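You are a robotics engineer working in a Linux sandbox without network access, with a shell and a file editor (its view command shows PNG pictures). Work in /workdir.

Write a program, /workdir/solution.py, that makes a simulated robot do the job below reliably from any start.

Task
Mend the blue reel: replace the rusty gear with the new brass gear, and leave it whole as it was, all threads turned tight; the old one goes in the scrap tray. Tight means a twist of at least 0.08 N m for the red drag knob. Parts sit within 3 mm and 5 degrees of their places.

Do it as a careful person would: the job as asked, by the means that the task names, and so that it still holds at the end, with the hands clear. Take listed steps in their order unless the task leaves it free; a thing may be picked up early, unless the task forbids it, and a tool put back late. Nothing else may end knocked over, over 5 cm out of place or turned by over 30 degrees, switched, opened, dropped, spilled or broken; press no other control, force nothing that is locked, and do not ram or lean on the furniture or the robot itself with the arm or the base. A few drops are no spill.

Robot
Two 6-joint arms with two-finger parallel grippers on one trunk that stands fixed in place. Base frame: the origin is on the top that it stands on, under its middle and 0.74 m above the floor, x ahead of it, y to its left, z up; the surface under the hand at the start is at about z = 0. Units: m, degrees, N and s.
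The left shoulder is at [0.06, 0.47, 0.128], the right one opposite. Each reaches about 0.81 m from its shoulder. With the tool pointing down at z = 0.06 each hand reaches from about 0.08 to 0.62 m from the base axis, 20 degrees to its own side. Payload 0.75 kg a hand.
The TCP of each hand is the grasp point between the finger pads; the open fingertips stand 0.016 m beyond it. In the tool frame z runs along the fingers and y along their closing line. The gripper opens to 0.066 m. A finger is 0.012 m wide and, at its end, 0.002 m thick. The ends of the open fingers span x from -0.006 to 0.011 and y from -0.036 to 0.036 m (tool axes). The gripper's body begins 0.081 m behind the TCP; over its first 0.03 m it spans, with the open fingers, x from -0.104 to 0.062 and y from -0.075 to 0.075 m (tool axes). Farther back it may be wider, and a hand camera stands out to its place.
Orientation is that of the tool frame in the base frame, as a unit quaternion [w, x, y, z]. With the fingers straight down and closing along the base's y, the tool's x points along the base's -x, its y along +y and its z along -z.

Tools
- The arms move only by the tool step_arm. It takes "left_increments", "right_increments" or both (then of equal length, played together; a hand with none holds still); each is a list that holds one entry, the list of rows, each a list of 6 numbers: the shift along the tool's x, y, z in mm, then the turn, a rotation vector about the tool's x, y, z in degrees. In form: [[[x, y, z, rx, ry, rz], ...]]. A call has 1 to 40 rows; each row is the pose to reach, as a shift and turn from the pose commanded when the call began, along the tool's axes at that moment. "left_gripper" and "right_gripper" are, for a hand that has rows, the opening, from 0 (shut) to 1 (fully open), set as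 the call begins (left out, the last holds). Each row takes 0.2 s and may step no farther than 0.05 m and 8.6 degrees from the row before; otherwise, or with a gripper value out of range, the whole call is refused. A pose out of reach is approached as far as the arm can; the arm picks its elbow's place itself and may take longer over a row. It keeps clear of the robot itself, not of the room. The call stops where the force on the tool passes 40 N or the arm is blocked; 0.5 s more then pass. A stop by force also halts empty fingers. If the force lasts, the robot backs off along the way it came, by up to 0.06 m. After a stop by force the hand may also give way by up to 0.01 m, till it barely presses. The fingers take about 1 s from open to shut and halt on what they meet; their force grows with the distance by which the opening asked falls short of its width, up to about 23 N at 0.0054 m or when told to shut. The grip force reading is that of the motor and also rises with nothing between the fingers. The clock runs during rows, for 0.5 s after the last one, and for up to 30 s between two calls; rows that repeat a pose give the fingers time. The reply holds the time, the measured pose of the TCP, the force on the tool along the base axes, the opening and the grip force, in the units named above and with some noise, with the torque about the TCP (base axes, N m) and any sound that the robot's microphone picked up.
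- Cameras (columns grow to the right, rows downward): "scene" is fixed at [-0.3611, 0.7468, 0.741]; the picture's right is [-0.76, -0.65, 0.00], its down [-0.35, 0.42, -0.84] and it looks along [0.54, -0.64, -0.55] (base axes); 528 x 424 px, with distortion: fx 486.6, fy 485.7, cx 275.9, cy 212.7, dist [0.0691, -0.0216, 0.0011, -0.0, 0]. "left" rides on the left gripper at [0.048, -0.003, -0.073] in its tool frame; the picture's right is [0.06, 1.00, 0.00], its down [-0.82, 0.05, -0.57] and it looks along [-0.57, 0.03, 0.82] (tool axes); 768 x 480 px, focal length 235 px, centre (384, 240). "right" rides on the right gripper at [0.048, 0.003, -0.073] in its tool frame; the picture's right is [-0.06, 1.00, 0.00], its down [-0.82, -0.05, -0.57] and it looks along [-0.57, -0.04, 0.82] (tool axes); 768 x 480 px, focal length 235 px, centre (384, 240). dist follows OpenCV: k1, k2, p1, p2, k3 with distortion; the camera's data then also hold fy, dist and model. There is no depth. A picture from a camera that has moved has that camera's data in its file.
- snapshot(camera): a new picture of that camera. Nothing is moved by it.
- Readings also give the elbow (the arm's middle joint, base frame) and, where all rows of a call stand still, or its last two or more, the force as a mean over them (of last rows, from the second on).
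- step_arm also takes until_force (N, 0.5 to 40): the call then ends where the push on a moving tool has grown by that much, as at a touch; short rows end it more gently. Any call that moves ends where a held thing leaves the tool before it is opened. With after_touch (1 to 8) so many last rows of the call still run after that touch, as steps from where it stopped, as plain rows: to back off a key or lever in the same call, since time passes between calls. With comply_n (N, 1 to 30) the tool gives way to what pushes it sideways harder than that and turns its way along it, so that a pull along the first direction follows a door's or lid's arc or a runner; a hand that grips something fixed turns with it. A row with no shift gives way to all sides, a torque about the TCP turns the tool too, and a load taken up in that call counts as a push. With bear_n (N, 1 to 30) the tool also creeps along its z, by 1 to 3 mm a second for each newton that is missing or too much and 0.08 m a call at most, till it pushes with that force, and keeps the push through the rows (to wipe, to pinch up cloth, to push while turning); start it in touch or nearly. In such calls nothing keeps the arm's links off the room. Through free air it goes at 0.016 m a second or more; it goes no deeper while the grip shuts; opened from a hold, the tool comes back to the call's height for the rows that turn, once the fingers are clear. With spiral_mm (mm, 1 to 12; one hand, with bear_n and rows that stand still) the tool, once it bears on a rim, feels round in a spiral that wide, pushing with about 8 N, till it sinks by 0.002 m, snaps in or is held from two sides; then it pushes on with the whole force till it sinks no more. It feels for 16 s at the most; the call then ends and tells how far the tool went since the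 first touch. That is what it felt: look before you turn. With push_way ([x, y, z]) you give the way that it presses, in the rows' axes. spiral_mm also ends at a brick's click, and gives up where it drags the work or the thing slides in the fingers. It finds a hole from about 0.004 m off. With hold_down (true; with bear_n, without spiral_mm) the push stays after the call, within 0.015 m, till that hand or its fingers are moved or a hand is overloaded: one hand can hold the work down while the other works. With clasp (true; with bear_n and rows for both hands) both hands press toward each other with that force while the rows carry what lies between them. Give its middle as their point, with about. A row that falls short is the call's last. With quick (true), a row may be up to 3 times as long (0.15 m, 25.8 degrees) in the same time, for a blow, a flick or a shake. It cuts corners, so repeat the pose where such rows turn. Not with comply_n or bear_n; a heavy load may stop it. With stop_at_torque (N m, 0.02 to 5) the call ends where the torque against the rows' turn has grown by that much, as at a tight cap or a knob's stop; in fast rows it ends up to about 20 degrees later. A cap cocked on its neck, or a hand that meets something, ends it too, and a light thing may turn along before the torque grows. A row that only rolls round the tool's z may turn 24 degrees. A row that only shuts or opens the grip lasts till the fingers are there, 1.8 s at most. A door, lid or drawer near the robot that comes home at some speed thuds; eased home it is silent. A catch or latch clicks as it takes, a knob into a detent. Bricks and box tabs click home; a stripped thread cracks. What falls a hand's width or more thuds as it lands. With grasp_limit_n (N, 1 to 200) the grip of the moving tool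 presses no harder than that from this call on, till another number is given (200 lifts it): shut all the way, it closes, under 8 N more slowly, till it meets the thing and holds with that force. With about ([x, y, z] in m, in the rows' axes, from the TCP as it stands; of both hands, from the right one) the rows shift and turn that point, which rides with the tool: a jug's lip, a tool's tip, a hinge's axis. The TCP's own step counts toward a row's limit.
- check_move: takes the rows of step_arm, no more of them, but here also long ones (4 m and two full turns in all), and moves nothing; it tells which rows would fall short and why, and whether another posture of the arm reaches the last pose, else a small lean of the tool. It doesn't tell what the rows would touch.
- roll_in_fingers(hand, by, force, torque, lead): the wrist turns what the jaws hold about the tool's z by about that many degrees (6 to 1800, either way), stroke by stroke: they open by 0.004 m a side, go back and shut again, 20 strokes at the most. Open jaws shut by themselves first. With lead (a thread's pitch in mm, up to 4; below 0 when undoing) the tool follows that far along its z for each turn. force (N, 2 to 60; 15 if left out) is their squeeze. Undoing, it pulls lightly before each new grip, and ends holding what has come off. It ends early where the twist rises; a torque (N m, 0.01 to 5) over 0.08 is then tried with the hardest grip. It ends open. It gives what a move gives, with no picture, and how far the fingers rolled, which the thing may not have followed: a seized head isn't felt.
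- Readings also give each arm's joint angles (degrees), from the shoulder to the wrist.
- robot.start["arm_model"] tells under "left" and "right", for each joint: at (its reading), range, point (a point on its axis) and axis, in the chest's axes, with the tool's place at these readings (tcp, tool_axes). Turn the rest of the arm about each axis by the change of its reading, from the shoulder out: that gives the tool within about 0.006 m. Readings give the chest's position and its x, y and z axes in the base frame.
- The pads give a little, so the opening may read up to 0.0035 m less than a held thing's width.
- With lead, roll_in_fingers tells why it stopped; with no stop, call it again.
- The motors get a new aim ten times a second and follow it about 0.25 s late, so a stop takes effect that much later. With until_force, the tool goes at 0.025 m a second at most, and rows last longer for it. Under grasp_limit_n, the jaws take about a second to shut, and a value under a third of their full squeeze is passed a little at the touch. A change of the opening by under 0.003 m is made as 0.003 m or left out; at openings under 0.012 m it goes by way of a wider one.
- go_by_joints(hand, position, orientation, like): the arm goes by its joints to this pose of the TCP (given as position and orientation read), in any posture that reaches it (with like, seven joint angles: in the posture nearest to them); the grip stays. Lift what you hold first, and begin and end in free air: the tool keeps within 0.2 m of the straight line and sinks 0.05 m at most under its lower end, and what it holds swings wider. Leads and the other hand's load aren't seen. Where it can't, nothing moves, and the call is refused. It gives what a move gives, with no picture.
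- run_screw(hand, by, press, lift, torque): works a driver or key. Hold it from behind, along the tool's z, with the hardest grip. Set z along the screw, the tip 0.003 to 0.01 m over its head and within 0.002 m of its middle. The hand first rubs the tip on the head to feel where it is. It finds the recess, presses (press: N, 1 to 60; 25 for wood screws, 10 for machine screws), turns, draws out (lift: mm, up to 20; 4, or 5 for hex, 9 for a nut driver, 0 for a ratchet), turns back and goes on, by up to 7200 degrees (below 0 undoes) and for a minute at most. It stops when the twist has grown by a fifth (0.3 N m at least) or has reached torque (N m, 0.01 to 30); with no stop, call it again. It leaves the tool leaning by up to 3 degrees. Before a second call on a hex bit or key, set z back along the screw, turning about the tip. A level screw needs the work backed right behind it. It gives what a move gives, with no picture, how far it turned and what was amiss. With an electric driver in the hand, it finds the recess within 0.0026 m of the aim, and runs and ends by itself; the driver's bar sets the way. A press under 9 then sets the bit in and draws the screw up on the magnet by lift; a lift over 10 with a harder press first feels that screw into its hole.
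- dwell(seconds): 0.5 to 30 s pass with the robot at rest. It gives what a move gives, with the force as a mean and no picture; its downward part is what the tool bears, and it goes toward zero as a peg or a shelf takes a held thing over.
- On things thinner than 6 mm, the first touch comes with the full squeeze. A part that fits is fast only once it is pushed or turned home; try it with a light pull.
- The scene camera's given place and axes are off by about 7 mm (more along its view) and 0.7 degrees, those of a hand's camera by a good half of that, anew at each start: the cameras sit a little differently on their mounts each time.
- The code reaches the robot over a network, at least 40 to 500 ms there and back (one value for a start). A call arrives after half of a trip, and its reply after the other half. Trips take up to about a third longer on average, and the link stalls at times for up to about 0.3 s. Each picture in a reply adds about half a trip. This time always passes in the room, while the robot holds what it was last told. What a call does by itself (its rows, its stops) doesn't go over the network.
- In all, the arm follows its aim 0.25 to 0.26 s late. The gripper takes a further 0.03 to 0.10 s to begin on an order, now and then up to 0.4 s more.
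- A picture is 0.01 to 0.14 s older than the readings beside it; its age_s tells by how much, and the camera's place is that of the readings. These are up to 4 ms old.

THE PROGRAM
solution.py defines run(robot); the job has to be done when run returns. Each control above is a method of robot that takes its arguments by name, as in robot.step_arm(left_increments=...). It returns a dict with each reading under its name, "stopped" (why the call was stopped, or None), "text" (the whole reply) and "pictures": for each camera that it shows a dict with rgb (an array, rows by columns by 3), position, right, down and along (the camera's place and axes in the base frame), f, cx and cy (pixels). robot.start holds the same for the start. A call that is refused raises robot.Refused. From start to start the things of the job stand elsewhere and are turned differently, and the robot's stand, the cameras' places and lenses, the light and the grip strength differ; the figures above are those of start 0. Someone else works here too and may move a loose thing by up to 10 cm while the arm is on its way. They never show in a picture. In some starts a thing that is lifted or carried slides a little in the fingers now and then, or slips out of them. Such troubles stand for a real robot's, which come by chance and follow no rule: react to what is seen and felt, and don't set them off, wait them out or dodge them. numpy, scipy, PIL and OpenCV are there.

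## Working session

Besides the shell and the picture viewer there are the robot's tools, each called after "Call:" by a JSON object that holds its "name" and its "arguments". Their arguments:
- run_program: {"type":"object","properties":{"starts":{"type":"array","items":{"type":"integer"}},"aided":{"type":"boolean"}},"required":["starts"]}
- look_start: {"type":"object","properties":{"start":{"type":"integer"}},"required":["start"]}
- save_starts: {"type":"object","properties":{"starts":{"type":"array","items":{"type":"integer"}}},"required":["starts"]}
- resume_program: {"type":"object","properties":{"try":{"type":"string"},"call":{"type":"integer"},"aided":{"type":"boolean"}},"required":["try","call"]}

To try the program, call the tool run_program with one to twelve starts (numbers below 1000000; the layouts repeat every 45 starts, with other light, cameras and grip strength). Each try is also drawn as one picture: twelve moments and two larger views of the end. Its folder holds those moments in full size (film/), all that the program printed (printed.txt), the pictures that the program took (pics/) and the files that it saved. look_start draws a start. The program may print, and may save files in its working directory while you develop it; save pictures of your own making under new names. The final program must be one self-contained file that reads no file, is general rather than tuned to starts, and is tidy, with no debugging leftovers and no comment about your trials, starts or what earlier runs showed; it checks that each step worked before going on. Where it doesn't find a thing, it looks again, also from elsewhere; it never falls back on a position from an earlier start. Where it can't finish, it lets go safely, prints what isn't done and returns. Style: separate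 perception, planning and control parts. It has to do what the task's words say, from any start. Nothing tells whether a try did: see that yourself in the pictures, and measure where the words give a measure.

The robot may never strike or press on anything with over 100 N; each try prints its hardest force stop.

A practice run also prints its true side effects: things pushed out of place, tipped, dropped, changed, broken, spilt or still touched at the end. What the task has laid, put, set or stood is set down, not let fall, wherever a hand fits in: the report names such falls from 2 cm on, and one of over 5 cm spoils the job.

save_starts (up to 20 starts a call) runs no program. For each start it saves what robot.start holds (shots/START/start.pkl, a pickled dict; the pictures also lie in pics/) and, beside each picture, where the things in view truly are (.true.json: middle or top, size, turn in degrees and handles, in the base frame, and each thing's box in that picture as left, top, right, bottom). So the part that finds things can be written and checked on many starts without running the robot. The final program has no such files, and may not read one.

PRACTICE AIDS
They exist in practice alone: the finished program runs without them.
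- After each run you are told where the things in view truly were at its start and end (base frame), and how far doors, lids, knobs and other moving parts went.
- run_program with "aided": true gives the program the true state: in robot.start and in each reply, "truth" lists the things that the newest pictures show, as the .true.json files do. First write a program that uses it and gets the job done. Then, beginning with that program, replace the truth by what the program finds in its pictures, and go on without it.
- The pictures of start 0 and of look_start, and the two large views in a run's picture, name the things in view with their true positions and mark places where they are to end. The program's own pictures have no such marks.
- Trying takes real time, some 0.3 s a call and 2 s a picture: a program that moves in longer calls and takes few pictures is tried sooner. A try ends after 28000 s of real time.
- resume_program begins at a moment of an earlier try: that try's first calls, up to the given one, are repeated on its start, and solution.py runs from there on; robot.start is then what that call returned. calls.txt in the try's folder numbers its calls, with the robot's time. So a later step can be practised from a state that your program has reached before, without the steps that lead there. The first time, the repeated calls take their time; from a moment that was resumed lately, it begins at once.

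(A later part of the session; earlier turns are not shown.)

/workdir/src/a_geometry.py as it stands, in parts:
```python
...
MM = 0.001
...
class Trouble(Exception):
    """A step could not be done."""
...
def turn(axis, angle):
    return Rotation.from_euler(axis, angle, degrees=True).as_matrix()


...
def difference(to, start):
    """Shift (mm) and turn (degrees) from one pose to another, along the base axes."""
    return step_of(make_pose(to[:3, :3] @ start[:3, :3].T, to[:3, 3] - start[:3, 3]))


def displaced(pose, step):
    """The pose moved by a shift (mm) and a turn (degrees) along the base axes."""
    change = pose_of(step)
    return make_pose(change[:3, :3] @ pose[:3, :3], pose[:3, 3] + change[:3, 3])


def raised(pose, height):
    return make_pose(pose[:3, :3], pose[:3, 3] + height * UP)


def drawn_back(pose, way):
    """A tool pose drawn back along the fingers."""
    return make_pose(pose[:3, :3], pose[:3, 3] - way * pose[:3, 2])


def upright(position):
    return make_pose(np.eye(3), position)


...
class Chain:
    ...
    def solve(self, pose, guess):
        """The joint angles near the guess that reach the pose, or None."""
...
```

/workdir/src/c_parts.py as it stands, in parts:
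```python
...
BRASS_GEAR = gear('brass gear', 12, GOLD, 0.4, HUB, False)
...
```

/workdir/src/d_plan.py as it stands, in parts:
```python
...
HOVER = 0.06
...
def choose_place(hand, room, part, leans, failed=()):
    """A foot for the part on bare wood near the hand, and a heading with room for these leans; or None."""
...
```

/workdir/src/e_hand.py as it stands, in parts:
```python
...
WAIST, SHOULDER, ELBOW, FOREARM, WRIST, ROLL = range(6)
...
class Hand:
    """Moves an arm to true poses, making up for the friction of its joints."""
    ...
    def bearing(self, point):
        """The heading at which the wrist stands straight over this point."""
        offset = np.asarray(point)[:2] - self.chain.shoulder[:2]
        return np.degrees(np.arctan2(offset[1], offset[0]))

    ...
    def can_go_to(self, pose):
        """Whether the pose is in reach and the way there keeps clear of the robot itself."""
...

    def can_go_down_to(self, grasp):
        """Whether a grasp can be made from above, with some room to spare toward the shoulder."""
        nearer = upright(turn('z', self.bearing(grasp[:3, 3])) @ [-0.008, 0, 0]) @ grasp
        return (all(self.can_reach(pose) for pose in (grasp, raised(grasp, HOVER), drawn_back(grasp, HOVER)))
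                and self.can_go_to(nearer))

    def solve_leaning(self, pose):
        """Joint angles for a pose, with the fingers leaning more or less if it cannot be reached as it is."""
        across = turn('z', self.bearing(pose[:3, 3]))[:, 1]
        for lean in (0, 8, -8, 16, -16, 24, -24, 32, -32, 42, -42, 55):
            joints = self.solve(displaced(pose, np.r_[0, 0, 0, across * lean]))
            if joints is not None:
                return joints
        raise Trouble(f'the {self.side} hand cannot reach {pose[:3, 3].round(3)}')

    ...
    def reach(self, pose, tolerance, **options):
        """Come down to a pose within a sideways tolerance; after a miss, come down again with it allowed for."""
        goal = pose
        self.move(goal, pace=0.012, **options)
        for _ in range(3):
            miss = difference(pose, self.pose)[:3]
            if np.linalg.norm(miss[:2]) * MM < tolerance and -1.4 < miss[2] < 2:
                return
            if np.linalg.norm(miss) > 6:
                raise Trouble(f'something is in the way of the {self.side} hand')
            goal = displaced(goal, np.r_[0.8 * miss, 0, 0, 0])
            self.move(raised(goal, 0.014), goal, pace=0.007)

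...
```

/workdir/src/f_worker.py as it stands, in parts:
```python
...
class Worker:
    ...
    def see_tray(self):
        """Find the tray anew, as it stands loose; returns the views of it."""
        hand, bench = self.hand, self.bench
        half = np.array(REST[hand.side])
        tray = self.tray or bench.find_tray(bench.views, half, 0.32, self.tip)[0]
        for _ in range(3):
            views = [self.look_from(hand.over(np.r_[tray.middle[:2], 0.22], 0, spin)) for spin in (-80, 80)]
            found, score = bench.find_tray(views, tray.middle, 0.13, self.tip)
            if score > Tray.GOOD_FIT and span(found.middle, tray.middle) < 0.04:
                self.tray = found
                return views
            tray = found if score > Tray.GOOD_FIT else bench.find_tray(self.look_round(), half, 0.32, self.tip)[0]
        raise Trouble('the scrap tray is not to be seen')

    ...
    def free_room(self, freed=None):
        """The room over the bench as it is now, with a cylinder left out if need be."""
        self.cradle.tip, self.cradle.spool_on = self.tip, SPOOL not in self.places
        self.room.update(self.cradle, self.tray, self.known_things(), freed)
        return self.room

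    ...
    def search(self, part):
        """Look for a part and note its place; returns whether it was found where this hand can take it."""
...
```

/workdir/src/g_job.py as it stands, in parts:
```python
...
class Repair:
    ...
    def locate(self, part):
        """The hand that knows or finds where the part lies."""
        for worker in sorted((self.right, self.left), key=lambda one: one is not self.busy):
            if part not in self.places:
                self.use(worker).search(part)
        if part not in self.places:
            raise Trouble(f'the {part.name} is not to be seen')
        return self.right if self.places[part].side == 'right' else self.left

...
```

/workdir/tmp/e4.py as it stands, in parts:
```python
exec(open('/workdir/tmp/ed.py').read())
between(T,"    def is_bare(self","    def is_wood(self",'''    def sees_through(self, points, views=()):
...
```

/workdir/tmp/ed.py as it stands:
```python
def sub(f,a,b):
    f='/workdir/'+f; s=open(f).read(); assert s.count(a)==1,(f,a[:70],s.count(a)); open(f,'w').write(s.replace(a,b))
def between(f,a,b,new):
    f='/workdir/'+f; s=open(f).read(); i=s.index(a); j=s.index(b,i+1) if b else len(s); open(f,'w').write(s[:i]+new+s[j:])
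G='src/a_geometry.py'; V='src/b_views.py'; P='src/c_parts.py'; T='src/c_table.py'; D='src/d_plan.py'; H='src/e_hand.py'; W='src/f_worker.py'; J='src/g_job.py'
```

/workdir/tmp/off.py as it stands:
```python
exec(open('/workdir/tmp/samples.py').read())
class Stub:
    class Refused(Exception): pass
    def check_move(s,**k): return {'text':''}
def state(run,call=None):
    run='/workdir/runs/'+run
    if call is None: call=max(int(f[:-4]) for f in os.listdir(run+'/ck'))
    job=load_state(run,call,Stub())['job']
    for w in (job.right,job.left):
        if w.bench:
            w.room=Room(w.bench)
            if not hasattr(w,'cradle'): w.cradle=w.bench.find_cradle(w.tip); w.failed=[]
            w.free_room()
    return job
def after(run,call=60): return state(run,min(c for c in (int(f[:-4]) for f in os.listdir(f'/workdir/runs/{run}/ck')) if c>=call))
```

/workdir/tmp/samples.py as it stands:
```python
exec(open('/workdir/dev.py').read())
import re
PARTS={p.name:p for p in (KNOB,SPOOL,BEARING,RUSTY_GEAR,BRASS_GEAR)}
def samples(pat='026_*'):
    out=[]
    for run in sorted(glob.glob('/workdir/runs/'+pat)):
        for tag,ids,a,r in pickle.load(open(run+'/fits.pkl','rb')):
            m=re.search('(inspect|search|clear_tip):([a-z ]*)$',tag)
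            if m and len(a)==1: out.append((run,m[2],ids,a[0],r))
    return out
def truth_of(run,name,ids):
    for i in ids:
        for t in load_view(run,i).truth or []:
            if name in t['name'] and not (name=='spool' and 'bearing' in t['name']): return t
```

```bash
cd /workdir; cp -r src old/src_028; mv sabotage.py old/sabotage_028.py; cat > tmp/x2.py <<'E'
exec(open('/workdir/tmp/ed.py').read())
between(H,'    def can_go_down_to(','    def solve_leaning(','''    def can_go_down_to(self, grasp):
        """Whether a grasp can be made from above, with some room to spare toward the shoulder."""
        postures = [self.solve(pose) for pose in (grasp, raised(grasp, HOVER), drawn_back(grasp, HOVER))]
        if any(joints is None for joints in postures):
            return False
        bends = np.array(postures)[:, WRIST]     # the arm loses its way where the wrist stands straight
        nearer = upright(turn('z', self.bearing(grasp[:3, 3])) @ [-0.008, 0, 0]) @ grasp
        return (bends.min() > 6 or bends.max() < -6) and self.can_go_to(nearer)

''')
sub(H,'''        for _ in range(3):
            miss = difference(pose, self.pose)[:3]''','''        for attempt in range(3):
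            miss = difference(pose, self.pose)[:3]''')
sub(H,"            if np.linalg.norm(miss) > 6:\n","            if np.linalg.norm(miss) > 6 or (attempt and miss[2] < -2.5):\n")
sub(J,"key=lambda one: one is not self.busy):","key=lambda one: (part not in one.hints, one is not self.busy)):")
E
python3 tmp/x2.py; cat > tmp/x1.py <<'E'
exec(open('/workdir/tmp/off.py').read())
job=state('028_start78',346); w=job.right; h=w.hand
Hand.can_go_to=Hand.can_reach
import time; t=time.time()
for leans in ({48,-36},{48,0},{36,-36},{-36,0}): print(leans,choose_place(h,w.free_room(),BRASS_GEAR,leans),time.time()-t)
w=job.left; h=w.hand
for leans in ({48,-36},{48,22},{36,-36},{-36,22}): print(leans,choose_place(h,w.free_room(),BRASS_GEAR,leans),time.time()-t)
E
python3 tmp/x1.py; cat tmp/names.py; grep -h "< move" runs/02[678]*/log.txt | wc -l
```

```text
{48, -36} (array([ 0.3  , -0.482,  0.006]), -60) 0.8850898742675781
{48, 0} (array([ 0.264, -0.35 ,  0.006]), 90) 1.5332603454589844
{-36, 36} (array([ 0.3  , -0.506,  0.006]), -45) 2.491086006164551
{0, -36} (array([ 0.252, -0.506,  0.006]), -15) 3.079676628112793
{48, -36} (array([ 0.3116,  0.242 , -0.0031]), -45) 3.997586965560913
{48, 22} (array([ 0.3116,  0.242 , -0.0031]), -45) 4.8844358921051025
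{-36, 36} (array([ 0.2876,  0.338 , -0.0031]), -75) 6.847491025924683
{-36, 22} (array([ 0.2756,  0.35  , -0.0031]), -30) 7.527723550796509
import ast,builtins,sys,glob
src=''.join(open(f).read() for f in sorted(glob.glob('/workdir/src/[a-y]_*.py'))); t=ast.parse(src)
defs={n.id for n in ast.walk(t) if isinstance(n,ast.Name) and isinstance(n.ctx,ast.Store)}|{n.name for n in ast.walk(t) if isinstance(n,(ast.FunctionDef,ast.ClassDef,ast.ExceptHandler))}|{n.arg for n in ast.walk(t) if isinstance(n,ast.arg)}|{(a.asname or a.name) for n in ast.walk(t) if isinstance(n,(ast.Import,ast.ImportFrom)) for a in n.names}
used={n.id for n in ast.walk(t) if isinstance(n,ast.Name) and isinstance(n.ctx,ast.Load)}
attrs={n.attr for n in ast.walk(t) if isinstance(n,ast.Attribute) and isinstance(n.ctx,ast.Load)}
own={n.attr for n in ast.walk(t) if isinstance(n,ast.Attribute) and isinstance(n.ctx,ast.Store)}
print('undefined',used-defs-set(dir(builtins))); print('unused',(defs|own)-used-attrs)
print('attrs?',{n.attr for n in ast.walk(t) if isinstance(n,ast.Attribute) and isinstance(n.ctx,ast.Load) and (isinstance(n.value,ast.Name) and n.value.id in('self','hand','bench','worker','right','part','reel','place') or isinstance(n.value,ast.Attribute) and n.value.attr in('hand','bench','busy','left','right','load'))}-defs-own)
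print('long',[i+1 for i,l in enumerate(src.splitlines()) if len(l)>125], len(src.splitlines()))
1663
```

```bash
cd /workdir; cat > tmp/x3.py <<'E'
import glob,re
n=0
for f in sorted(glob.glob('runs/02[4-8]*/log.txt')):
    L=open(f).read().splitlines()
    for i,l in enumerate(L):
        if '> grip' in l:
            n+=1; mv=[]
            for m in L[i+1:i+9]:
                if '< move' in m: mv.append(re.search(r'err (\[.*?\])',m).group(1))
                else: break
            if len(mv)>1: print(f[5:16],l.split('> grip')[1][:45],mv,m.strip()[:40] if '!!' in m or 'STOP' in m else '')
print(n)
E
python3 tmp/x3.py | sed 's/  */ /g' | cut -c1-200 | tail -40
```

```text
025_start46 . spool [ 240.4 -314.5 6.4] 45 0 0.0022 ['[1. 1.5 1.4]', '[0.3 1.2 1.4]'] 
025_start47 . rusty gear [157.4 -46.7 115.3] 77.09 0 0.0 ['[ 1.3 -1.3 -1.5]', '[-0.2 0.4 -1.2]', '[ 1.3 0. -0.5]'] 
025_start50 . brass gear [153.8 286.7 1.2] 136.9 22 0. ['[ 0.8 -0.6 1.4]', '[ 1. -0.8 2.3]'] 
025_start53 . brass gear [146.6 126.8 1.8] -11.62 22 0 ['[-0.4 -0.1 1.4]', '[ 0.4 -0.2 1.1]'] 
026_start62 spool [ 214.6 -219.4 2.2] t0.0 0 48 0.002 ['[-0.1 2.6 1.2]', '[ 0.3 1.1 -1.4]', '[-0.6 2.9 -0.2]'] 
026_start62 bearing [ 326.1 -505.6 2.2] t0.0 -60 40.8 ['[2.2 1. 0.6]', '[1.6 2.8 1.3]'] 
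026_start63 spool [154.8 -47.9 107.4] t0.0 77.38 0 0.001 ['[ 0.7 -1.7 0.2]', '[-0.2 -2.1 -0.9]'] 
026_start66 drag knob [151.4 -48.5 167. ] t0.0 77.81 0 0 ['[ 1.2 -0.9 -2.1]', '[-0.2 0.3 -0.4]'] 
028_start77 spool [142.9 -42.9 110. ] t0.0 79.02 0 0.001 ['[-0.7 -1.4 0.3]', '[ 0.3 0.1 -1.2]'] 
028_start77 rusty gear [143.4 -42.5 113. ] t0.0 79.06 0 ['[ 2. -1.5 0.8]', '[-0.1 -1.2 0.1]', '[ 1.4 -1.3 -0. ]'] 
028_start78 brass gear [ 411.2 -568. 14.3] t178.4 16. ['[ 0.7 0.4 -2.2]', '[-0. 0.1 -1. ]'] 
028_start83 brass gear [369.9 188. -2.7] t0.0 -42.31 2 ['[0.1 0.6 2. ]', '[-0.2 -0.2 3.3]', '[ 0.5 -1.1 4.7]', '[-0.7 0.5 6.1]'] 
028_start83 brass gear [ 279.7 -157.3 11.6] t173.7 42. ['[ 0.5 -0.3 3.1]', '[-0.5 0.5 5.5]'] 937 STOP stopped in row 5 (right han
028_start83 brass gear [ 279.8 -156.9 11.8] t175.0 214 ['[2.8 1.1 3.4]', '[0.8 2. 6. ]', '[2. 0.8 9.2]', '[ 1. 3. 10.7]'] 
028_start83 brass gear [ 279.3 -484.3 13.8] t176.7 -71 ['[ 0.1 2.2 -0.5]', '[ 0.6 1.2 -0.8]'] 
028_start84 drag knob [ 262.2 -112.6 17.5] t178.1 60.5 ['[ 0.8 -0.2 1.5]', '[-0.1 -0.2 0.2]'] 
028_start85 rusty gear [160. -48.8 112.2] t0.0 76.73 0 ['[ 1.2 -1.3 0.4]', '[-0.1 0.7 0. ]', '[0.9 0.8 0.5]'] 
028_start85 spool [ 217.5 -401. 56.9] t138.9 11.72 0 ['[ 0.3 -0.2 2. ]', '[0.7 0.6 1.5]'] 
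028_start85 spool [ 393.4 -550.5 28.1] t88.8 -13.57 48 ['[1.1 0.4 1.5]', '[ 0.3 -0.8 3. ]', '[0.5 0.2 2.4]'] 
028_start85 spool [ 340.4 -530. 1.1] t0.0 -12.07 0 0 ['[ 0.4 -0.1 2. ]', '[ 0.6 -0.5 2.2]'] 
334
```

```bash
cd /workdir; cat > tmp/x2.py <<'E'
exec(open('/workdir/tmp/ed.py').read())
between(H,'        for attempt in range(3):\n            miss = difference(pose, self.pose)[:3]','            goal = displaced(goal','''        for attempt in range(3):
            miss = difference(pose, self.pose)[:3]
            if np.linalg.norm(miss[:2]) * MM < tolerance and (-2.8 if attempt else -1.4) < miss[2] < 2:
                return
            if np.linalg.norm(miss) > 6 or (attempt and miss[2] < -2.8):
                raise Trouble(f'something is in the way of the {self.side} hand')
''')
E
python3 tmp/x2.py; python3 tmp/names.py; cat > tmp/build <<'E'
#!/bin/bash
cd /workdir; cat src/[a-y]_*.py > solution.py; python3 -m py_compile solution.py && wc -l solution.py
E
cat > tmp/trace <<'E'
#!/bin/bash
echo "exec(open('/workdir/tracer.py').read())" > /workdir/solution.py
E
chmod +x tmp/build tmp/trace; tmp/build; grep -n -B3 -A1 "^# ====" solution.py | head -60
```

```text
undefined set()
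unused {None, '__init__', '_', 'run'}
attrs? set()
long [] 1980
1980 solution.py
13-from scipy.ndimage import distance_transform_edt, map_coordinates
14-from scipy.spatial.transform import Rotation
15-
16:# =============================================================================
17-# Geometry
18:# =============================================================================
19-
--
168-        return joints + np.linalg.lstsq(matrix, np.r_[difference(pose, now) * weights, np.zeros(6)], rcond=None)[0]
169-
170-
171:# =============================================================================
172-# Perception: cameras and the calibration of an arm from its own pictures
173:# =============================================================================
174-
--
424-    for view in views:
425-        view.correct(model)
426-    return points
427:# =============================================================================
428-# Perception: round parts, found by fitting their outlines to pictures
429:# =============================================================================
430-
--
681-    return None
682-
683-
684:# =============================================================================
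685-# Perception: the bench, its free room and the tray
686:# =============================================================================
687-
--
883-        return middles
884-
885-
886:# =============================================================================
887-# Planning: grasps and places with room for the hand
888:# =============================================================================
889-
--
1089-    return [poses[0], farthest, middle]
1090-
1091-
1092:# =============================================================================
1093-# Control: one arm with its gripper and camera
1094:# =============================================================================
1095-
--
1387-        return apply(self.pose, carried)[2]
1388-
1389-
1390:# =============================================================================
1391-# Control: what one hand can do with the parts
1392:# =============================================================================
1393-
--
1848-        self.travel(self.hand.over(REST[self.hand.side], -10))
1849-
1850-
1851:# =============================================================================
```

```bash
cd /workdir; cat > tmp/build <<'E'
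#!/bin/bash
cd /workdir; python3 -c "
import glob
open('solution.py','w').write('\n\n\n'.join(open(f).read().strip() for f in sorted(glob.glob('src/[a-y]_*.py')))+'\n')"
python3 -m py_compile solution.py && wc -l solution.py
E
tmp/build
```

```text
1982 solution.py
```

Call:
{"name": "run_program", "arguments": {"starts": [90,91,92,93,94,95,96,97,98,99,100,101]}}

```text
start 90: the program ran to its end; ended at 1428 s after 661 calls; force stops 0; side effects: none; picture: runs/029_start90/film.png
truly, at the start (base frame, m): brass gear middle [0.072, 0.263, 0.01], turned 79.0 degrees; gold spool middle [0.155, -0.05, 0.133], turned -90.0 degrees; red drag knob middle [0.155, -0.05, 0.169], turned -90.0 degrees; surf scrap top [0.137, -0.219, 0.004], turned -108.0 degrees; leaflet middle [0.417, -0.247, 0.133], turned -88.0 degrees; blue reel middle [0.169, -0.029, 0.091], turned -90.0 degrees; scrap tray middle [0.137, -0.219, 0.011], turned -108.0 degrees; reel cradle middle [0.155, -0.05, 0.02], turned -90.0 degrees; service mat middle [0.126, 0.213, 0.002], turned -88.0 degrees
truly, at the end (base frame, m): brass gear middle [0.155, -0.05, 0.116], turned 176.0 degrees; spool bearing middle [0.155, -0.05, 0.125], turned -91.0 degrees; gold spool middle [0.155, -0.05, 0.133], turned 126.0 degrees; red drag knob middle [0.155, -0.05, 0.169], turned -42.0 degrees; rusty gear middle [0.138, -0.22, 0.01], turned -164.0 degrees; surf scrap top [0.137, -0.219, 0.004], turned -108.0 degrees; leaflet middle [0.417, -0.247, 0.133], turned -88.0 degrees; scrap tray middle [0.137, -0.219, 0.011], turned -108.0 degrees; service mat middle [0.126, 0.213, 0.002], turned -88.0 degrees; blue reel middle [0.169, -0.03, 0.091], turned -91.0 degrees; reel cradle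 middle [0.155, -0.05, 0.02], turned -90.0 degrees
Trouble: the right arm was stopped: stopped in row 4 (right hand): the held thing left the tool; the commanded pose is now the measured one.
Trouble: the drag knob is not where it was.
The reel is mended.

start 91: the program ran to its end; ended at 744 s after 424 calls; force stops 0; side effects: none; picture: runs/029_start91/film.png
truly, at the start (base frame, m): brass gear middle [0.336, 0.062, 0.006], turned -104.0 degrees; gold spool middle [0.155, -0.05, 0.133], turned -90.0 degrees; red drag knob middle [0.155, -0.05, 0.169], turned -90.0 degrees; leaflet middle [0.431, -0.247, 0.133], turned -79.0 degrees; scrap tray middle [0.113, -0.286, 0.011], turned -115.0 degrees; blue reel middle [0.169, -0.029, 0.091], turned -90.0 degrees
truly, at the end (base frame, m): brass gear middle [0.155, -0.05, 0.116], turned -129.0 degrees; spool bearing middle [0.155, -0.05, 0.125], turned -85.0 degrees; gold spool middle [0.155, -0.05, 0.133], turned -125.0 degrees; red drag knob middle [0.155, -0.05, 0.169], turned 18.0 degrees; rusty gear middle [0.112, -0.285, 0.01], turned -78.0 degrees; surf scrap top [0.113, -0.286, 0.004], turned -115.0 degrees; leaflet middle [0.431, -0.247, 0.133], turned -79.0 degrees; scrap tray middle [0.113, -0.286, 0.011], turned -115.0 degrees; service mat middle [0.099, 0.191, 0.002], turned -98.0 degrees; blue reel middle [0.169, -0.03, 0.091], turned -91.0 degrees; reel cradle middle [0.155, -0.05, 0.02], turned -90.0 degrees
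The reel is mended.

start 92: the program ran to its end; ended at 964 s after 505 calls; force stops 0; side effects: none; picture: runs/029_start92/film.png
truly, at the start (base frame, m): brass gear middle [0.167, 0.251, 0.01], turned -164.0 degrees; gold spool middle [0.155, -0.05, 0.133], turned -90.0 degrees; red drag knob middle [0.155, -0.05, 0.169], turned -90.0 degrees; surf scrap top [0.146, -0.258, 0.004], turned -72.0 degrees; leaflet middle [0.464, -0.197, 0.133], turned -101.0 degrees; blue reel middle [0.169, -0.029, 0.091], turned -90.0 degrees; scrap tray middle [0.146, -0.258, 0.011], turned -72.0 degrees; reel cradle middle [0.155, -0.05, 0.02], turned -90.0 degrees
truly, at the end (base frame, m): brass gear middle [0.155, -0.05, 0.116], turned 117.0 degrees; gold spool middle [0.155, -0.05, 0.133], turned -92.0 degrees; red drag knob middle [0.155, -0.05, 0.169], turned 5.0 degrees; rusty gear middle [0.146, -0.257, 0.01], turned -131.0 degrees; surf scrap top [0.146, -0.258, 0.004], turned -72.0 degrees; scrap tray middle [0.146, -0.258, 0.011], turned -72.0 degrees; service mat middle [0.101, 0.206, 0.002], turned -81.0 degrees; leaflet middle [0.464, -0.197, 0.133], turned -101.0 degrees; blue reel middle [0.169, -0.03, 0.091], turned -91.0 degrees; reel cradle middle [0.155, -0.05, 0.02], turned -90.0 degrees
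Trouble: the fingers do not hold the bearing.
The reel is mended.

start 93: the program ran to its end; ended at 957 s after 430 calls; force stops 0; side effects: none; picture: runs/029_start93/film.png
truly, at the start (base frame, m): brass gear middle [0.229, 0.393, 0.006], turned -67.0 degrees; gold spool middle [0.155, 0.0, 0.133], turned -90.0 degrees; red drag knob middle [0.155, 0.0, 0.169], turned -90.0 degrees; surf scrap top [0.139, -0.203, 0.004], turned -96.0 degrees; leaflet middle [0.428, -0.164, 0.133], turned -75.0 degrees; blue reel middle [0.168, 0.021, 0.091], turned -90.0 degrees; reel cradle middle [0.155, 0.0, 0.02], turned -90.0 degrees; service mat middle [0.121, 0.233, 0.002], turned -92.0 degrees; scrap tray middle [0.139, -0.203, 0.011], turned -96.0 degrees
truly, at the end (base frame, m): brass gear middle [0.155, 0.0, 0.116], turned -133.0 degrees; spool bearing middle [0.155, 0.0, 0.125], turned -89.0 degrees; gold spool middle [0.155, 0.0, 0.133], turned -91.0 degrees; red drag knob middle [0.155, 0.0, 0.169], turned -38.0 degrees; rusty gear middle [0.14, -0.205, 0.01], turned -145.0 degrees; surf scrap top [0.139, -0.203, 0.004], turned -96.0 degrees; scrap tray middle [0.139, -0.203, 0.011], turned -96.0 degrees; service mat middle [0.121, 0.233, 0.002], turned -92.0 degrees; leaflet middle [0.428, -0.164, 0.133], turned -75.0 degrees; blue reel middle [0.169, 0.02, 0.091], turned -91.0 degrees
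The reel is mended.

start 94: the program ran to its end; ended at 830 s after 430 calls; force stops 0; side effects: none; picture: runs/029_start94/film.png
truly, at the start (base frame, m): brass gear middle [0.097, 0.149, 0.01], turned -41.0 degrees; gold spool middle [0.155, -0.05, 0.133], turned -90.0 degrees; red drag knob middle [0.155, -0.05, 0.169], turned -90.0 degrees; surf scrap top [0.13, -0.288, 0.004], turned -71.0 degrees; leaflet middle [0.464, -0.188, 0.133], turned -88.0 degrees; scrap tray middle [0.13, -0.288, 0.011], turned -71.0 degrees; blue reel middle [0.169, -0.029, 0.091], turned -90.0 degrees; reel cradle middle [0.155, -0.05, 0.02], turned -90.0 degrees
truly, at the end (base frame, m): brass gear middle [0.154, -0.05, 0.116], turned -40.0 degrees; spool bearing middle [0.155, -0.05, 0.125], turned -79.0 degrees; gold spool middle [0.154, -0.05, 0.133], turned 15.0 degrees; red drag knob middle [0.155, -0.05, 0.169], turned 19.0 degrees; rusty gear middle [0.13, -0.287, 0.01], turned -87.0 degrees; surf scrap top [0.13, -0.288, 0.004], turned -71.0 degrees; scrap tray middle [0.13, -0.288, 0.011], turned -71.0 degrees; service mat middle [0.092, 0.223, 0.002], turned -56.0 degrees; leaflet middle [0.464, -0.188, 0.133], turned -88.0 degrees; blue reel middle [0.169, -0.029, 0.091], turned -91.0 degrees; reel cradle middle [0.155, -0.05, 0.02], turned -90.0 degrees
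The reel is mended.

start 95: the program ran to its end; ended at 820 s after 471 calls; force stops 0; side effects: none; picture: runs/029_start95/film.png
truly, at the start (base frame, m): brass gear middle [0.159, 0.289, 0.009], turned 79.0 degrees; gold spool middle [0.155, -0.05, 0.133], turned -90.0 degrees; red drag knob middle [0.155, -0.05, 0.169], turned -90.0 degrees; surf scrap top [0.086, -0.231, 0.004], turned -113.0 degrees; blue reel middle [0.169, -0.029, 0.091], turned -90.0 degrees; leaflet middle [0.452, -0.239, 0.133], turned -104.0 degrees; reel cradle middle [0.155, -0.05, 0.02], turned -90.0 degrees; service mat middle [0.122, 0.187, 0.002], turned -94.0 degrees; scrap tray middle [0.086, -0.231, 0.011], turned -113.0 degrees
truly, at the end (base frame, m): brass gear middle [0.155, -0.05, 0.116], turned -135.0 degrees; gold spool middle [0.155, -0.05, 0.133], turned -87.0 degrees; red drag knob middle [0.155, -0.05, 0.169], turned 18.0 degrees; rusty gear middle [0.086, -0.233, 0.01], turned -33.0 degrees; surf scrap top [0.086, -0.231, 0.004], turned -113.0 degrees; leaflet middle [0.452, -0.239, 0.133], turned -104.0 degrees; scrap tray middle [0.086, -0.231, 0.011], turned -113.0 degrees; service mat middle [0.122, 0.187, 0.002], turned -94.0 degrees; blue reel middle [0.169, -0.03, 0.091], turned -91.0 degrees; reel cradle middle [0.155, -0.05, 0.02], turned -90.0 degrees
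The reel is mended.

start 96: the program ran to its end; ended at 1729 s after 707 calls; force stops 0; side effects: none; picture: runs/029_start96/film.png
truly, at the start (base frame, m): brass gear middle [0.105, 0.147, 0.01], turned -48.0 degrees; gold spool middle [0.155, -0.05, 0.133], turned -90.0 degrees; red drag knob middle [0.155, -0.05, 0.169], turned -90.0 degrees; surf scrap top [0.095, -0.22, 0.004], turned -88.0 degrees; leaflet middle [0.451, -0.176, 0.133], turned -99.0 degrees; scrap tray middle [0.095, -0.22, 0.011], turned -88.0 degrees; blue reel middle [0.169, -0.029, 0.091], turned -90.0 degrees; reel cradle middle [0.155, -0.05, 0.02], turned -90.0 degrees; service mat middle [0.125, 0.227, 0.002], turned -108.0 degrees
truly, at the end (base frame, m): brass gear middle [0.155, -0.05, 0.116], turned -47.0 degrees; gold spool middle [0.155, -0.05, 0.133], turned -92.0 degrees; red drag knob middle [0.155, -0.05, 0.169], turned 77.0 degrees; rusty gear middle [0.097, -0.221, 0.01], turned -15.0 degrees; surf scrap top [0.095, -0.22, 0.004], turned -88.0 degrees; service mat middle [0.125, 0.227, 0.002], turned -108.0 degrees; scrap tray middle [0.095, -0.22, 0.011], turned -88.0 degrees; leaflet middle [0.451, -0.176, 0.133], turned -99.0 degrees; blue reel middle [0.169, -0.03, 0.091], turned -91.0 degrees; reel cradle middle [0.155, -0.05, 0.02], turned -90.0 degrees
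Trouble: the right arm was stopped: stopped in row 5 (right hand): the held thing left the tool; the commanded pose is now the measured one.
Trouble: the right arm was stopped: stopped in row 16 (right hand): the held thing left the tool; the commanded pose is now the measured one.
The reel is mended.

start 97: the program ran to its end; ended at 755 s after 429 calls; force stops 0; side effects: none; picture: runs/029_start97/film.png
truly, at the start (base frame, m): brass gear middle [0.189, 0.265, 0.01], turned -115.0 degrees; gold spool middle [0.155, -0.05, 0.133], turned -90.0 degrees; red drag knob middle [0.155, -0.05, 0.169], turned -90.0 degrees; surf scrap top [0.135, -0.241, 0.004], turned -125.0 degrees; leaflet middle [0.416, -0.211, 0.133], turned -76.0 degrees; blue reel middle [0.169, -0.029, 0.091], turned -90.0 degrees; reel cradle middle [0.155, -0.05, 0.02], turned -90.0 degrees; scrap tray middle [0.135, -0.241, 0.011], turned -125.0 degrees; service mat middle [0.1, 0.213, 0.002], turned -110.0 degrees
truly, at the end (base frame, m): brass gear middle [0.155, -0.05, 0.116], turned 159.0 degrees; gold spool middle [0.155, -0.05, 0.133], turned -91.0 degrees; red drag knob middle [0.155, -0.05, 0.169], turned 19.0 degrees; rusty gear middle [0.134, -0.242, 0.01], turned -25.0 degrees; surf scrap top [0.135, -0.241, 0.004], turned -125.0 degrees; leaflet middle [0.416, -0.211, 0.133], turned -76.0 degrees; scrap tray middle [0.135, -0.241, 0.011], turned -125.0 degrees; service mat middle [0.1, 0.213, 0.002], turned -110.0 degrees; blue reel middle [0.169, -0.03, 0.091], turned -91.0 degrees; reel cradle middle [0.155, -0.05, 0.02], turned -90.0 degrees
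The reel is mended.

start 98: the program ran to its end; ended at 774 s after 423 calls; force stops 0; side effects: none; picture: runs/029_start98/film.png
truly, at the start (base frame, m): brass gear middle [0.156, 0.133, 0.01], turned -112.0 degrees; gold spool middle [0.155, -0.05, 0.133], turned -90.0 degrees; red drag knob middle [0.155, -0.05, 0.169], turned -90.0 degrees; surf scrap top [0.131, -0.288, 0.004], turned -123.0 degrees; leaflet middle [0.424, -0.201, 0.133], turned -100.0 degrees; scrap tray middle [0.131, -0.288, 0.011], turned -123.0 degrees; white bulk line middle [0.68, -0.505, 0.038], turned -85.0 degrees
truly, at the end (base frame, m): brass gear middle [0.155, -0.05, 0.116], turned -114.0 degrees; spool bearing middle [0.155, -0.05, 0.125], turned -91.0 degrees; gold spool middle [0.155, -0.05, 0.133], turned -92.0 degrees; red drag knob middle [0.155, -0.05, 0.169], turned 17.0 degrees; rusty gear middle [0.128, -0.287, 0.01], turned -98.0 degrees; surf scrap top [0.131, -0.288, 0.004], turned -123.0 degrees; scrap tray middle [0.131, -0.288, 0.011], turned -123.0 degrees; leaflet middle [0.424, -0.201, 0.133], turned -100.0 degrees; service mat middle [0.099, 0.188, 0.002], turned -88.0 degrees; blue reel middle [0.169, -0.03, 0.091], turned -91.0 degrees; reel cradle middle [0.155, -0.05, 0.02], turned -90.0 degrees
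The reel is mended.

start 99: the program ran to its end; ended at 841 s after 459 calls; force stops 0; side effects: none; picture: runs/029_start99/film.png
truly, at the start (base frame, m): brass gear middle [0.081, 0.301, 0.01], turned -82.0 degrees; gold spool middle [0.155, -0.05, 0.133], turned -90.0 degrees; red drag knob middle [0.155, -0.05, 0.169], turned -90.0 degrees; surf scrap top [0.132, -0.284, 0.004], turned -82.0 degrees; leaflet middle [0.447, -0.225, 0.133], turned -89.0 degrees; blue reel middle [0.169, -0.029, 0.091], turned -90.0 degrees; scrap tray middle [0.132, -0.284, 0.011], turned -82.0 degrees; reel cradle middle [0.155, -0.05, 0.02], turned -90.0 degrees
truly, at the end (base frame, m): brass gear middle [0.155, -0.05, 0.116], turned -68.0 degrees; spool bearing middle [0.154, -0.05, 0.125], turned -91.0 degrees; gold spool middle [0.155, -0.05, 0.133], turned -90.0 degrees; red drag knob middle [0.155, -0.05, 0.169], turned -37.0 degrees; rusty gear middle [0.132, -0.285, 0.01], turned -78.0 degrees; surf scrap top [0.132, -0.284, 0.004], turned -82.0 degrees; scrap tray middle [0.132, -0.284, 0.011], turned -82.0 degrees; leaflet middle [0.447, -0.225, 0.133], turned -89.0 degrees; service mat middle [0.12, 0.207, 0.002], turned -88.0 degrees; blue reel middle [0.169, -0.03, 0.091], turned -91.0 degrees; reel cradle middle [0.155, -0.05, 0.02], turned -90.0 degrees
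The reel is mended.

start 100: the program ran to its end; ended at 781 s after 436 calls; force stops 0; side effects: none; picture: runs/029_start100/film.png
truly, at the start (base frame, m): brass gear middle [0.138, 0.251, 0.01], turned 127.0 degrees; gold spool middle [0.155, -0.1, 0.133], turned -90.0 degrees; red drag knob middle [0.155, -0.1, 0.169], turned -90.0 degrees; surf scrap top [0.094, -0.284, 0.004], turned -57.0 degrees; leaflet middle [0.452, -0.299, 0.133], turned -106.0 degrees; scrap tray middle [0.094, -0.284, 0.011], turned -57.0 degrees
truly, at the end (base frame, m): brass gear middle [0.155, -0.1, 0.116], turned 44.0 degrees; spool bearing middle [0.155, -0.1, 0.125], turned -91.0 degrees; gold spool middle [0.155, -0.1, 0.133], turned -93.0 degrees; red drag knob middle [0.155, -0.1, 0.169], turned 5.0 degrees; rusty gear middle [0.094, -0.284, 0.01], turned -95.0 degrees; surf scrap top [0.094, -0.284, 0.004], turned -57.0 degrees; leaflet middle [0.452, -0.299, 0.133], turned -106.0 degrees; scrap tray middle [0.094, -0.284, 0.011], turned -57.0 degrees; service mat middle [0.133, 0.178, 0.002], turned -102.0 degrees; blue reel middle [0.169, -0.08, 0.091], turned -91.0 degrees; reel cradle middle [0.155, -0.1, 0.02], turned -90.0 degrees
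The reel is mended.

start 101: the program ran to its end; ended at 911 s after 425 calls; force stops 0; side effects: none; picture: runs/029_start101/film.png
truly, at the start (base frame, m): brass gear middle [0.313, 0.043, 0.006], turned -142.0 degrees; gold spool middle [0.155, -0.05, 0.133], turned -90.0 degrees; red drag knob middle [0.155, -0.05, 0.169], turned -90.0 degrees; surf scrap top [0.12, -0.241, 0.004], turned -63.0 degrees; leaflet middle [0.408, -0.216, 0.133], turned -102.0 degrees; scrap tray middle [0.12, -0.241, 0.011], turned -63.0 degrees; blue reel middle [0.169, -0.029, 0.091], turned -90.0 degrees; reel cradle middle [0.155, -0.05, 0.02], turned -90.0 degrees
truly, at the end (base frame, m): brass gear middle [0.155, -0.05, 0.116], turned -176.0 degrees; gold spool middle [0.155, -0.05, 0.133], turned -92.0 degrees; red drag knob middle [0.155, -0.05, 0.169], turned -36.0 degrees; rusty gear middle [0.117, -0.244, 0.01], turned -140.0 degrees; surf scrap top [0.12, -0.241, 0.004], turned -63.0 degrees; leaflet middle [0.408, -0.216, 0.133], turned -102.0 degrees; scrap tray middle [0.12, -0.241, 0.011], turned -63.0 degrees; service mat middle [0.104, 0.205, 0.002], turned -78.0 degrees; blue reel middle [0.169, -0.03, 0.091], turned -91.0 degrees; reel cradle middle [0.155, -0.05, 0.02], turned -90.0 degrees
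The reel is mended.
```

View /workdir/runs/029_start96/film.png

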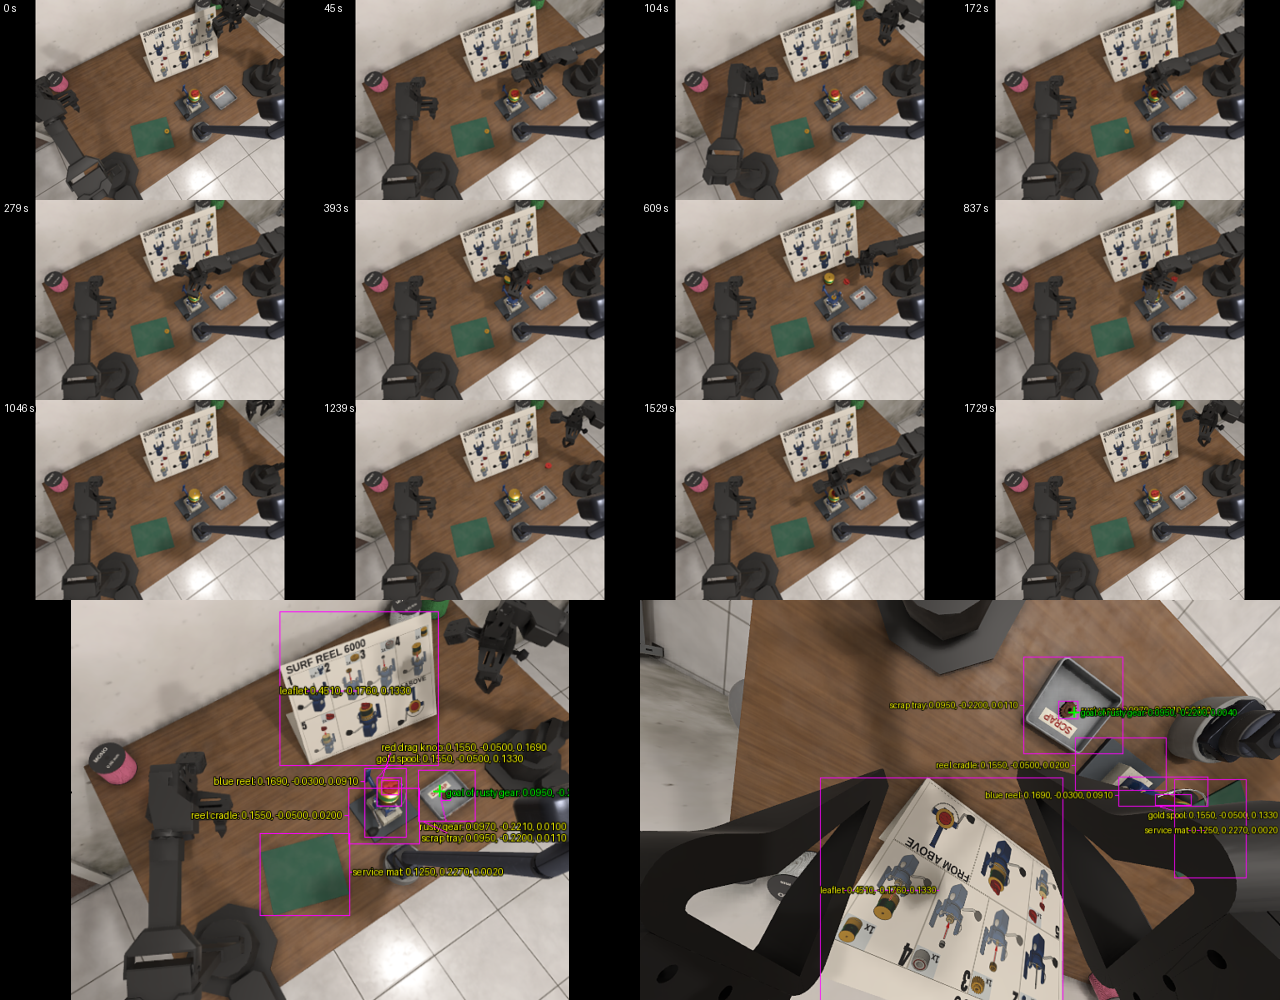

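```bash
cd /workdir; cp -r src old/src_029; cp solution.py old/solution_029.py; cat > tmp/x3.py <<'E'
import glob,re
for f in sorted(glob.glob('runs/02[678]*/log.txt')):
    L=open(f).read().splitlines()
    for i,l in enumerate(L):
        if '> tighten_knob' in l:
            tw=[]
            for m in L[i+1:i+80]:
                if 'leave_reel' in m: break
                g=re.search(r'roll_by \w+ j7 (\S+) twist (\S+) gap (\S+)',m)
                if g and float(g.group(3))<0.04: tw.append(g.group(2)[:5])
            print(f[5:16],len(tw),' '.join(tw[-14:]))
E
python3 tmp/x3.py; grep -h "roll_by" runs/028_start81/log.txt | awk '$10<0.04' | head -22 | cut -c1-80
```

```text
027_start70 5 0.020 0.210 0.199 0.279 0.539
027_start71 3 0.071 0.351 0.478
028_start77 2 0.170 0.490
028_start79 5 0.041 0.178 0.182 0.206 0.327
028_start80 3 0.069 0.351 0.651
028_start81 4 0.020 0.180 0.150 0.500
028_start83 5 0.100 0.170 0.160 0.310 0.269
028_start84 4 0.100 0.180 0.219 0.419
028_start85 6 0.040 0.240 0.240 0.210 0.220 0.200
  157   < roll_by False j7 -164 twist -0.050 gap 0.0368 [142.9 -42.5 172.2]
  170   < roll_by False j7 -164 twist -0.080 gap 0.0362 [143.4 -42.5 174.8]
  181   < roll_by False j7 -164 twist -0.030 gap 0.0362 [143.8 -42.4 176. ]
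  192   < roll_by False j7 -164 twist -0.050 gap 0.0368 [143.3 -42.7 176.7]
  203   < roll_by False j7 -165 twist -0.041 gap 0.0362 [143.5 -42.3 177.4]
  214   < roll_by False j7 -164 twist -0.051 gap 0.0365 [144.1 -42.1 178.3]
  224   < roll_by False j7 -164 twist -0.030 gap 0.0365 [144.3 -42.6 178.4]
  235   < roll_by False j7 -165 twist 0.011 gap 0.0365 [144.5 -42.5 178.6]
  811   < roll_by False j7 164 twist 0.019 gap 0.0365 [143.3 -43.6 177. ]
  822   < roll_by False j7 164 twist 0.009 gap 0.0368 [143.4 -43.6 177.8]
  834   < roll_by False j7 164 twist 0.010 gap 0.0365 [143.  -43.9 178. ]
  848   < roll_by False j7 164 twist 0.028 gap 0.0362 [142.3 -43.8 175.2]
  867   < roll_by False j7 164 twist 0.089 gap 0.0368 [142.9 -43.2 176.1]
  886   < roll_by False j7 164 twist 0.079 gap 0.0362 [143.1 -43.2 175.6]
  906   < roll_by True j7 87 twist -0.170 gap 0.0365 [143.4 -43.  172.8]
  929   < roll_by False j7 -29 twist 0.020 gap 0.0368 [145.1 -43.4 172. ]
  930   < roll_by False j7 -27 twist 0.180 gap 0.0368 [145.  -43.3 172. ]
  932   < roll_by False j7 -26 twist 0.150 gap 0.0368 [145.  -43.4 171.9]
  932   < roll_by False j7 -26 twist 0.500 gap 0.0368 [144.9 -43.2 172. ]
```

```bash
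cd /workdir; grep -il "crack" runs/02*/log.txt | head; echo checked
```

```text
checked
```

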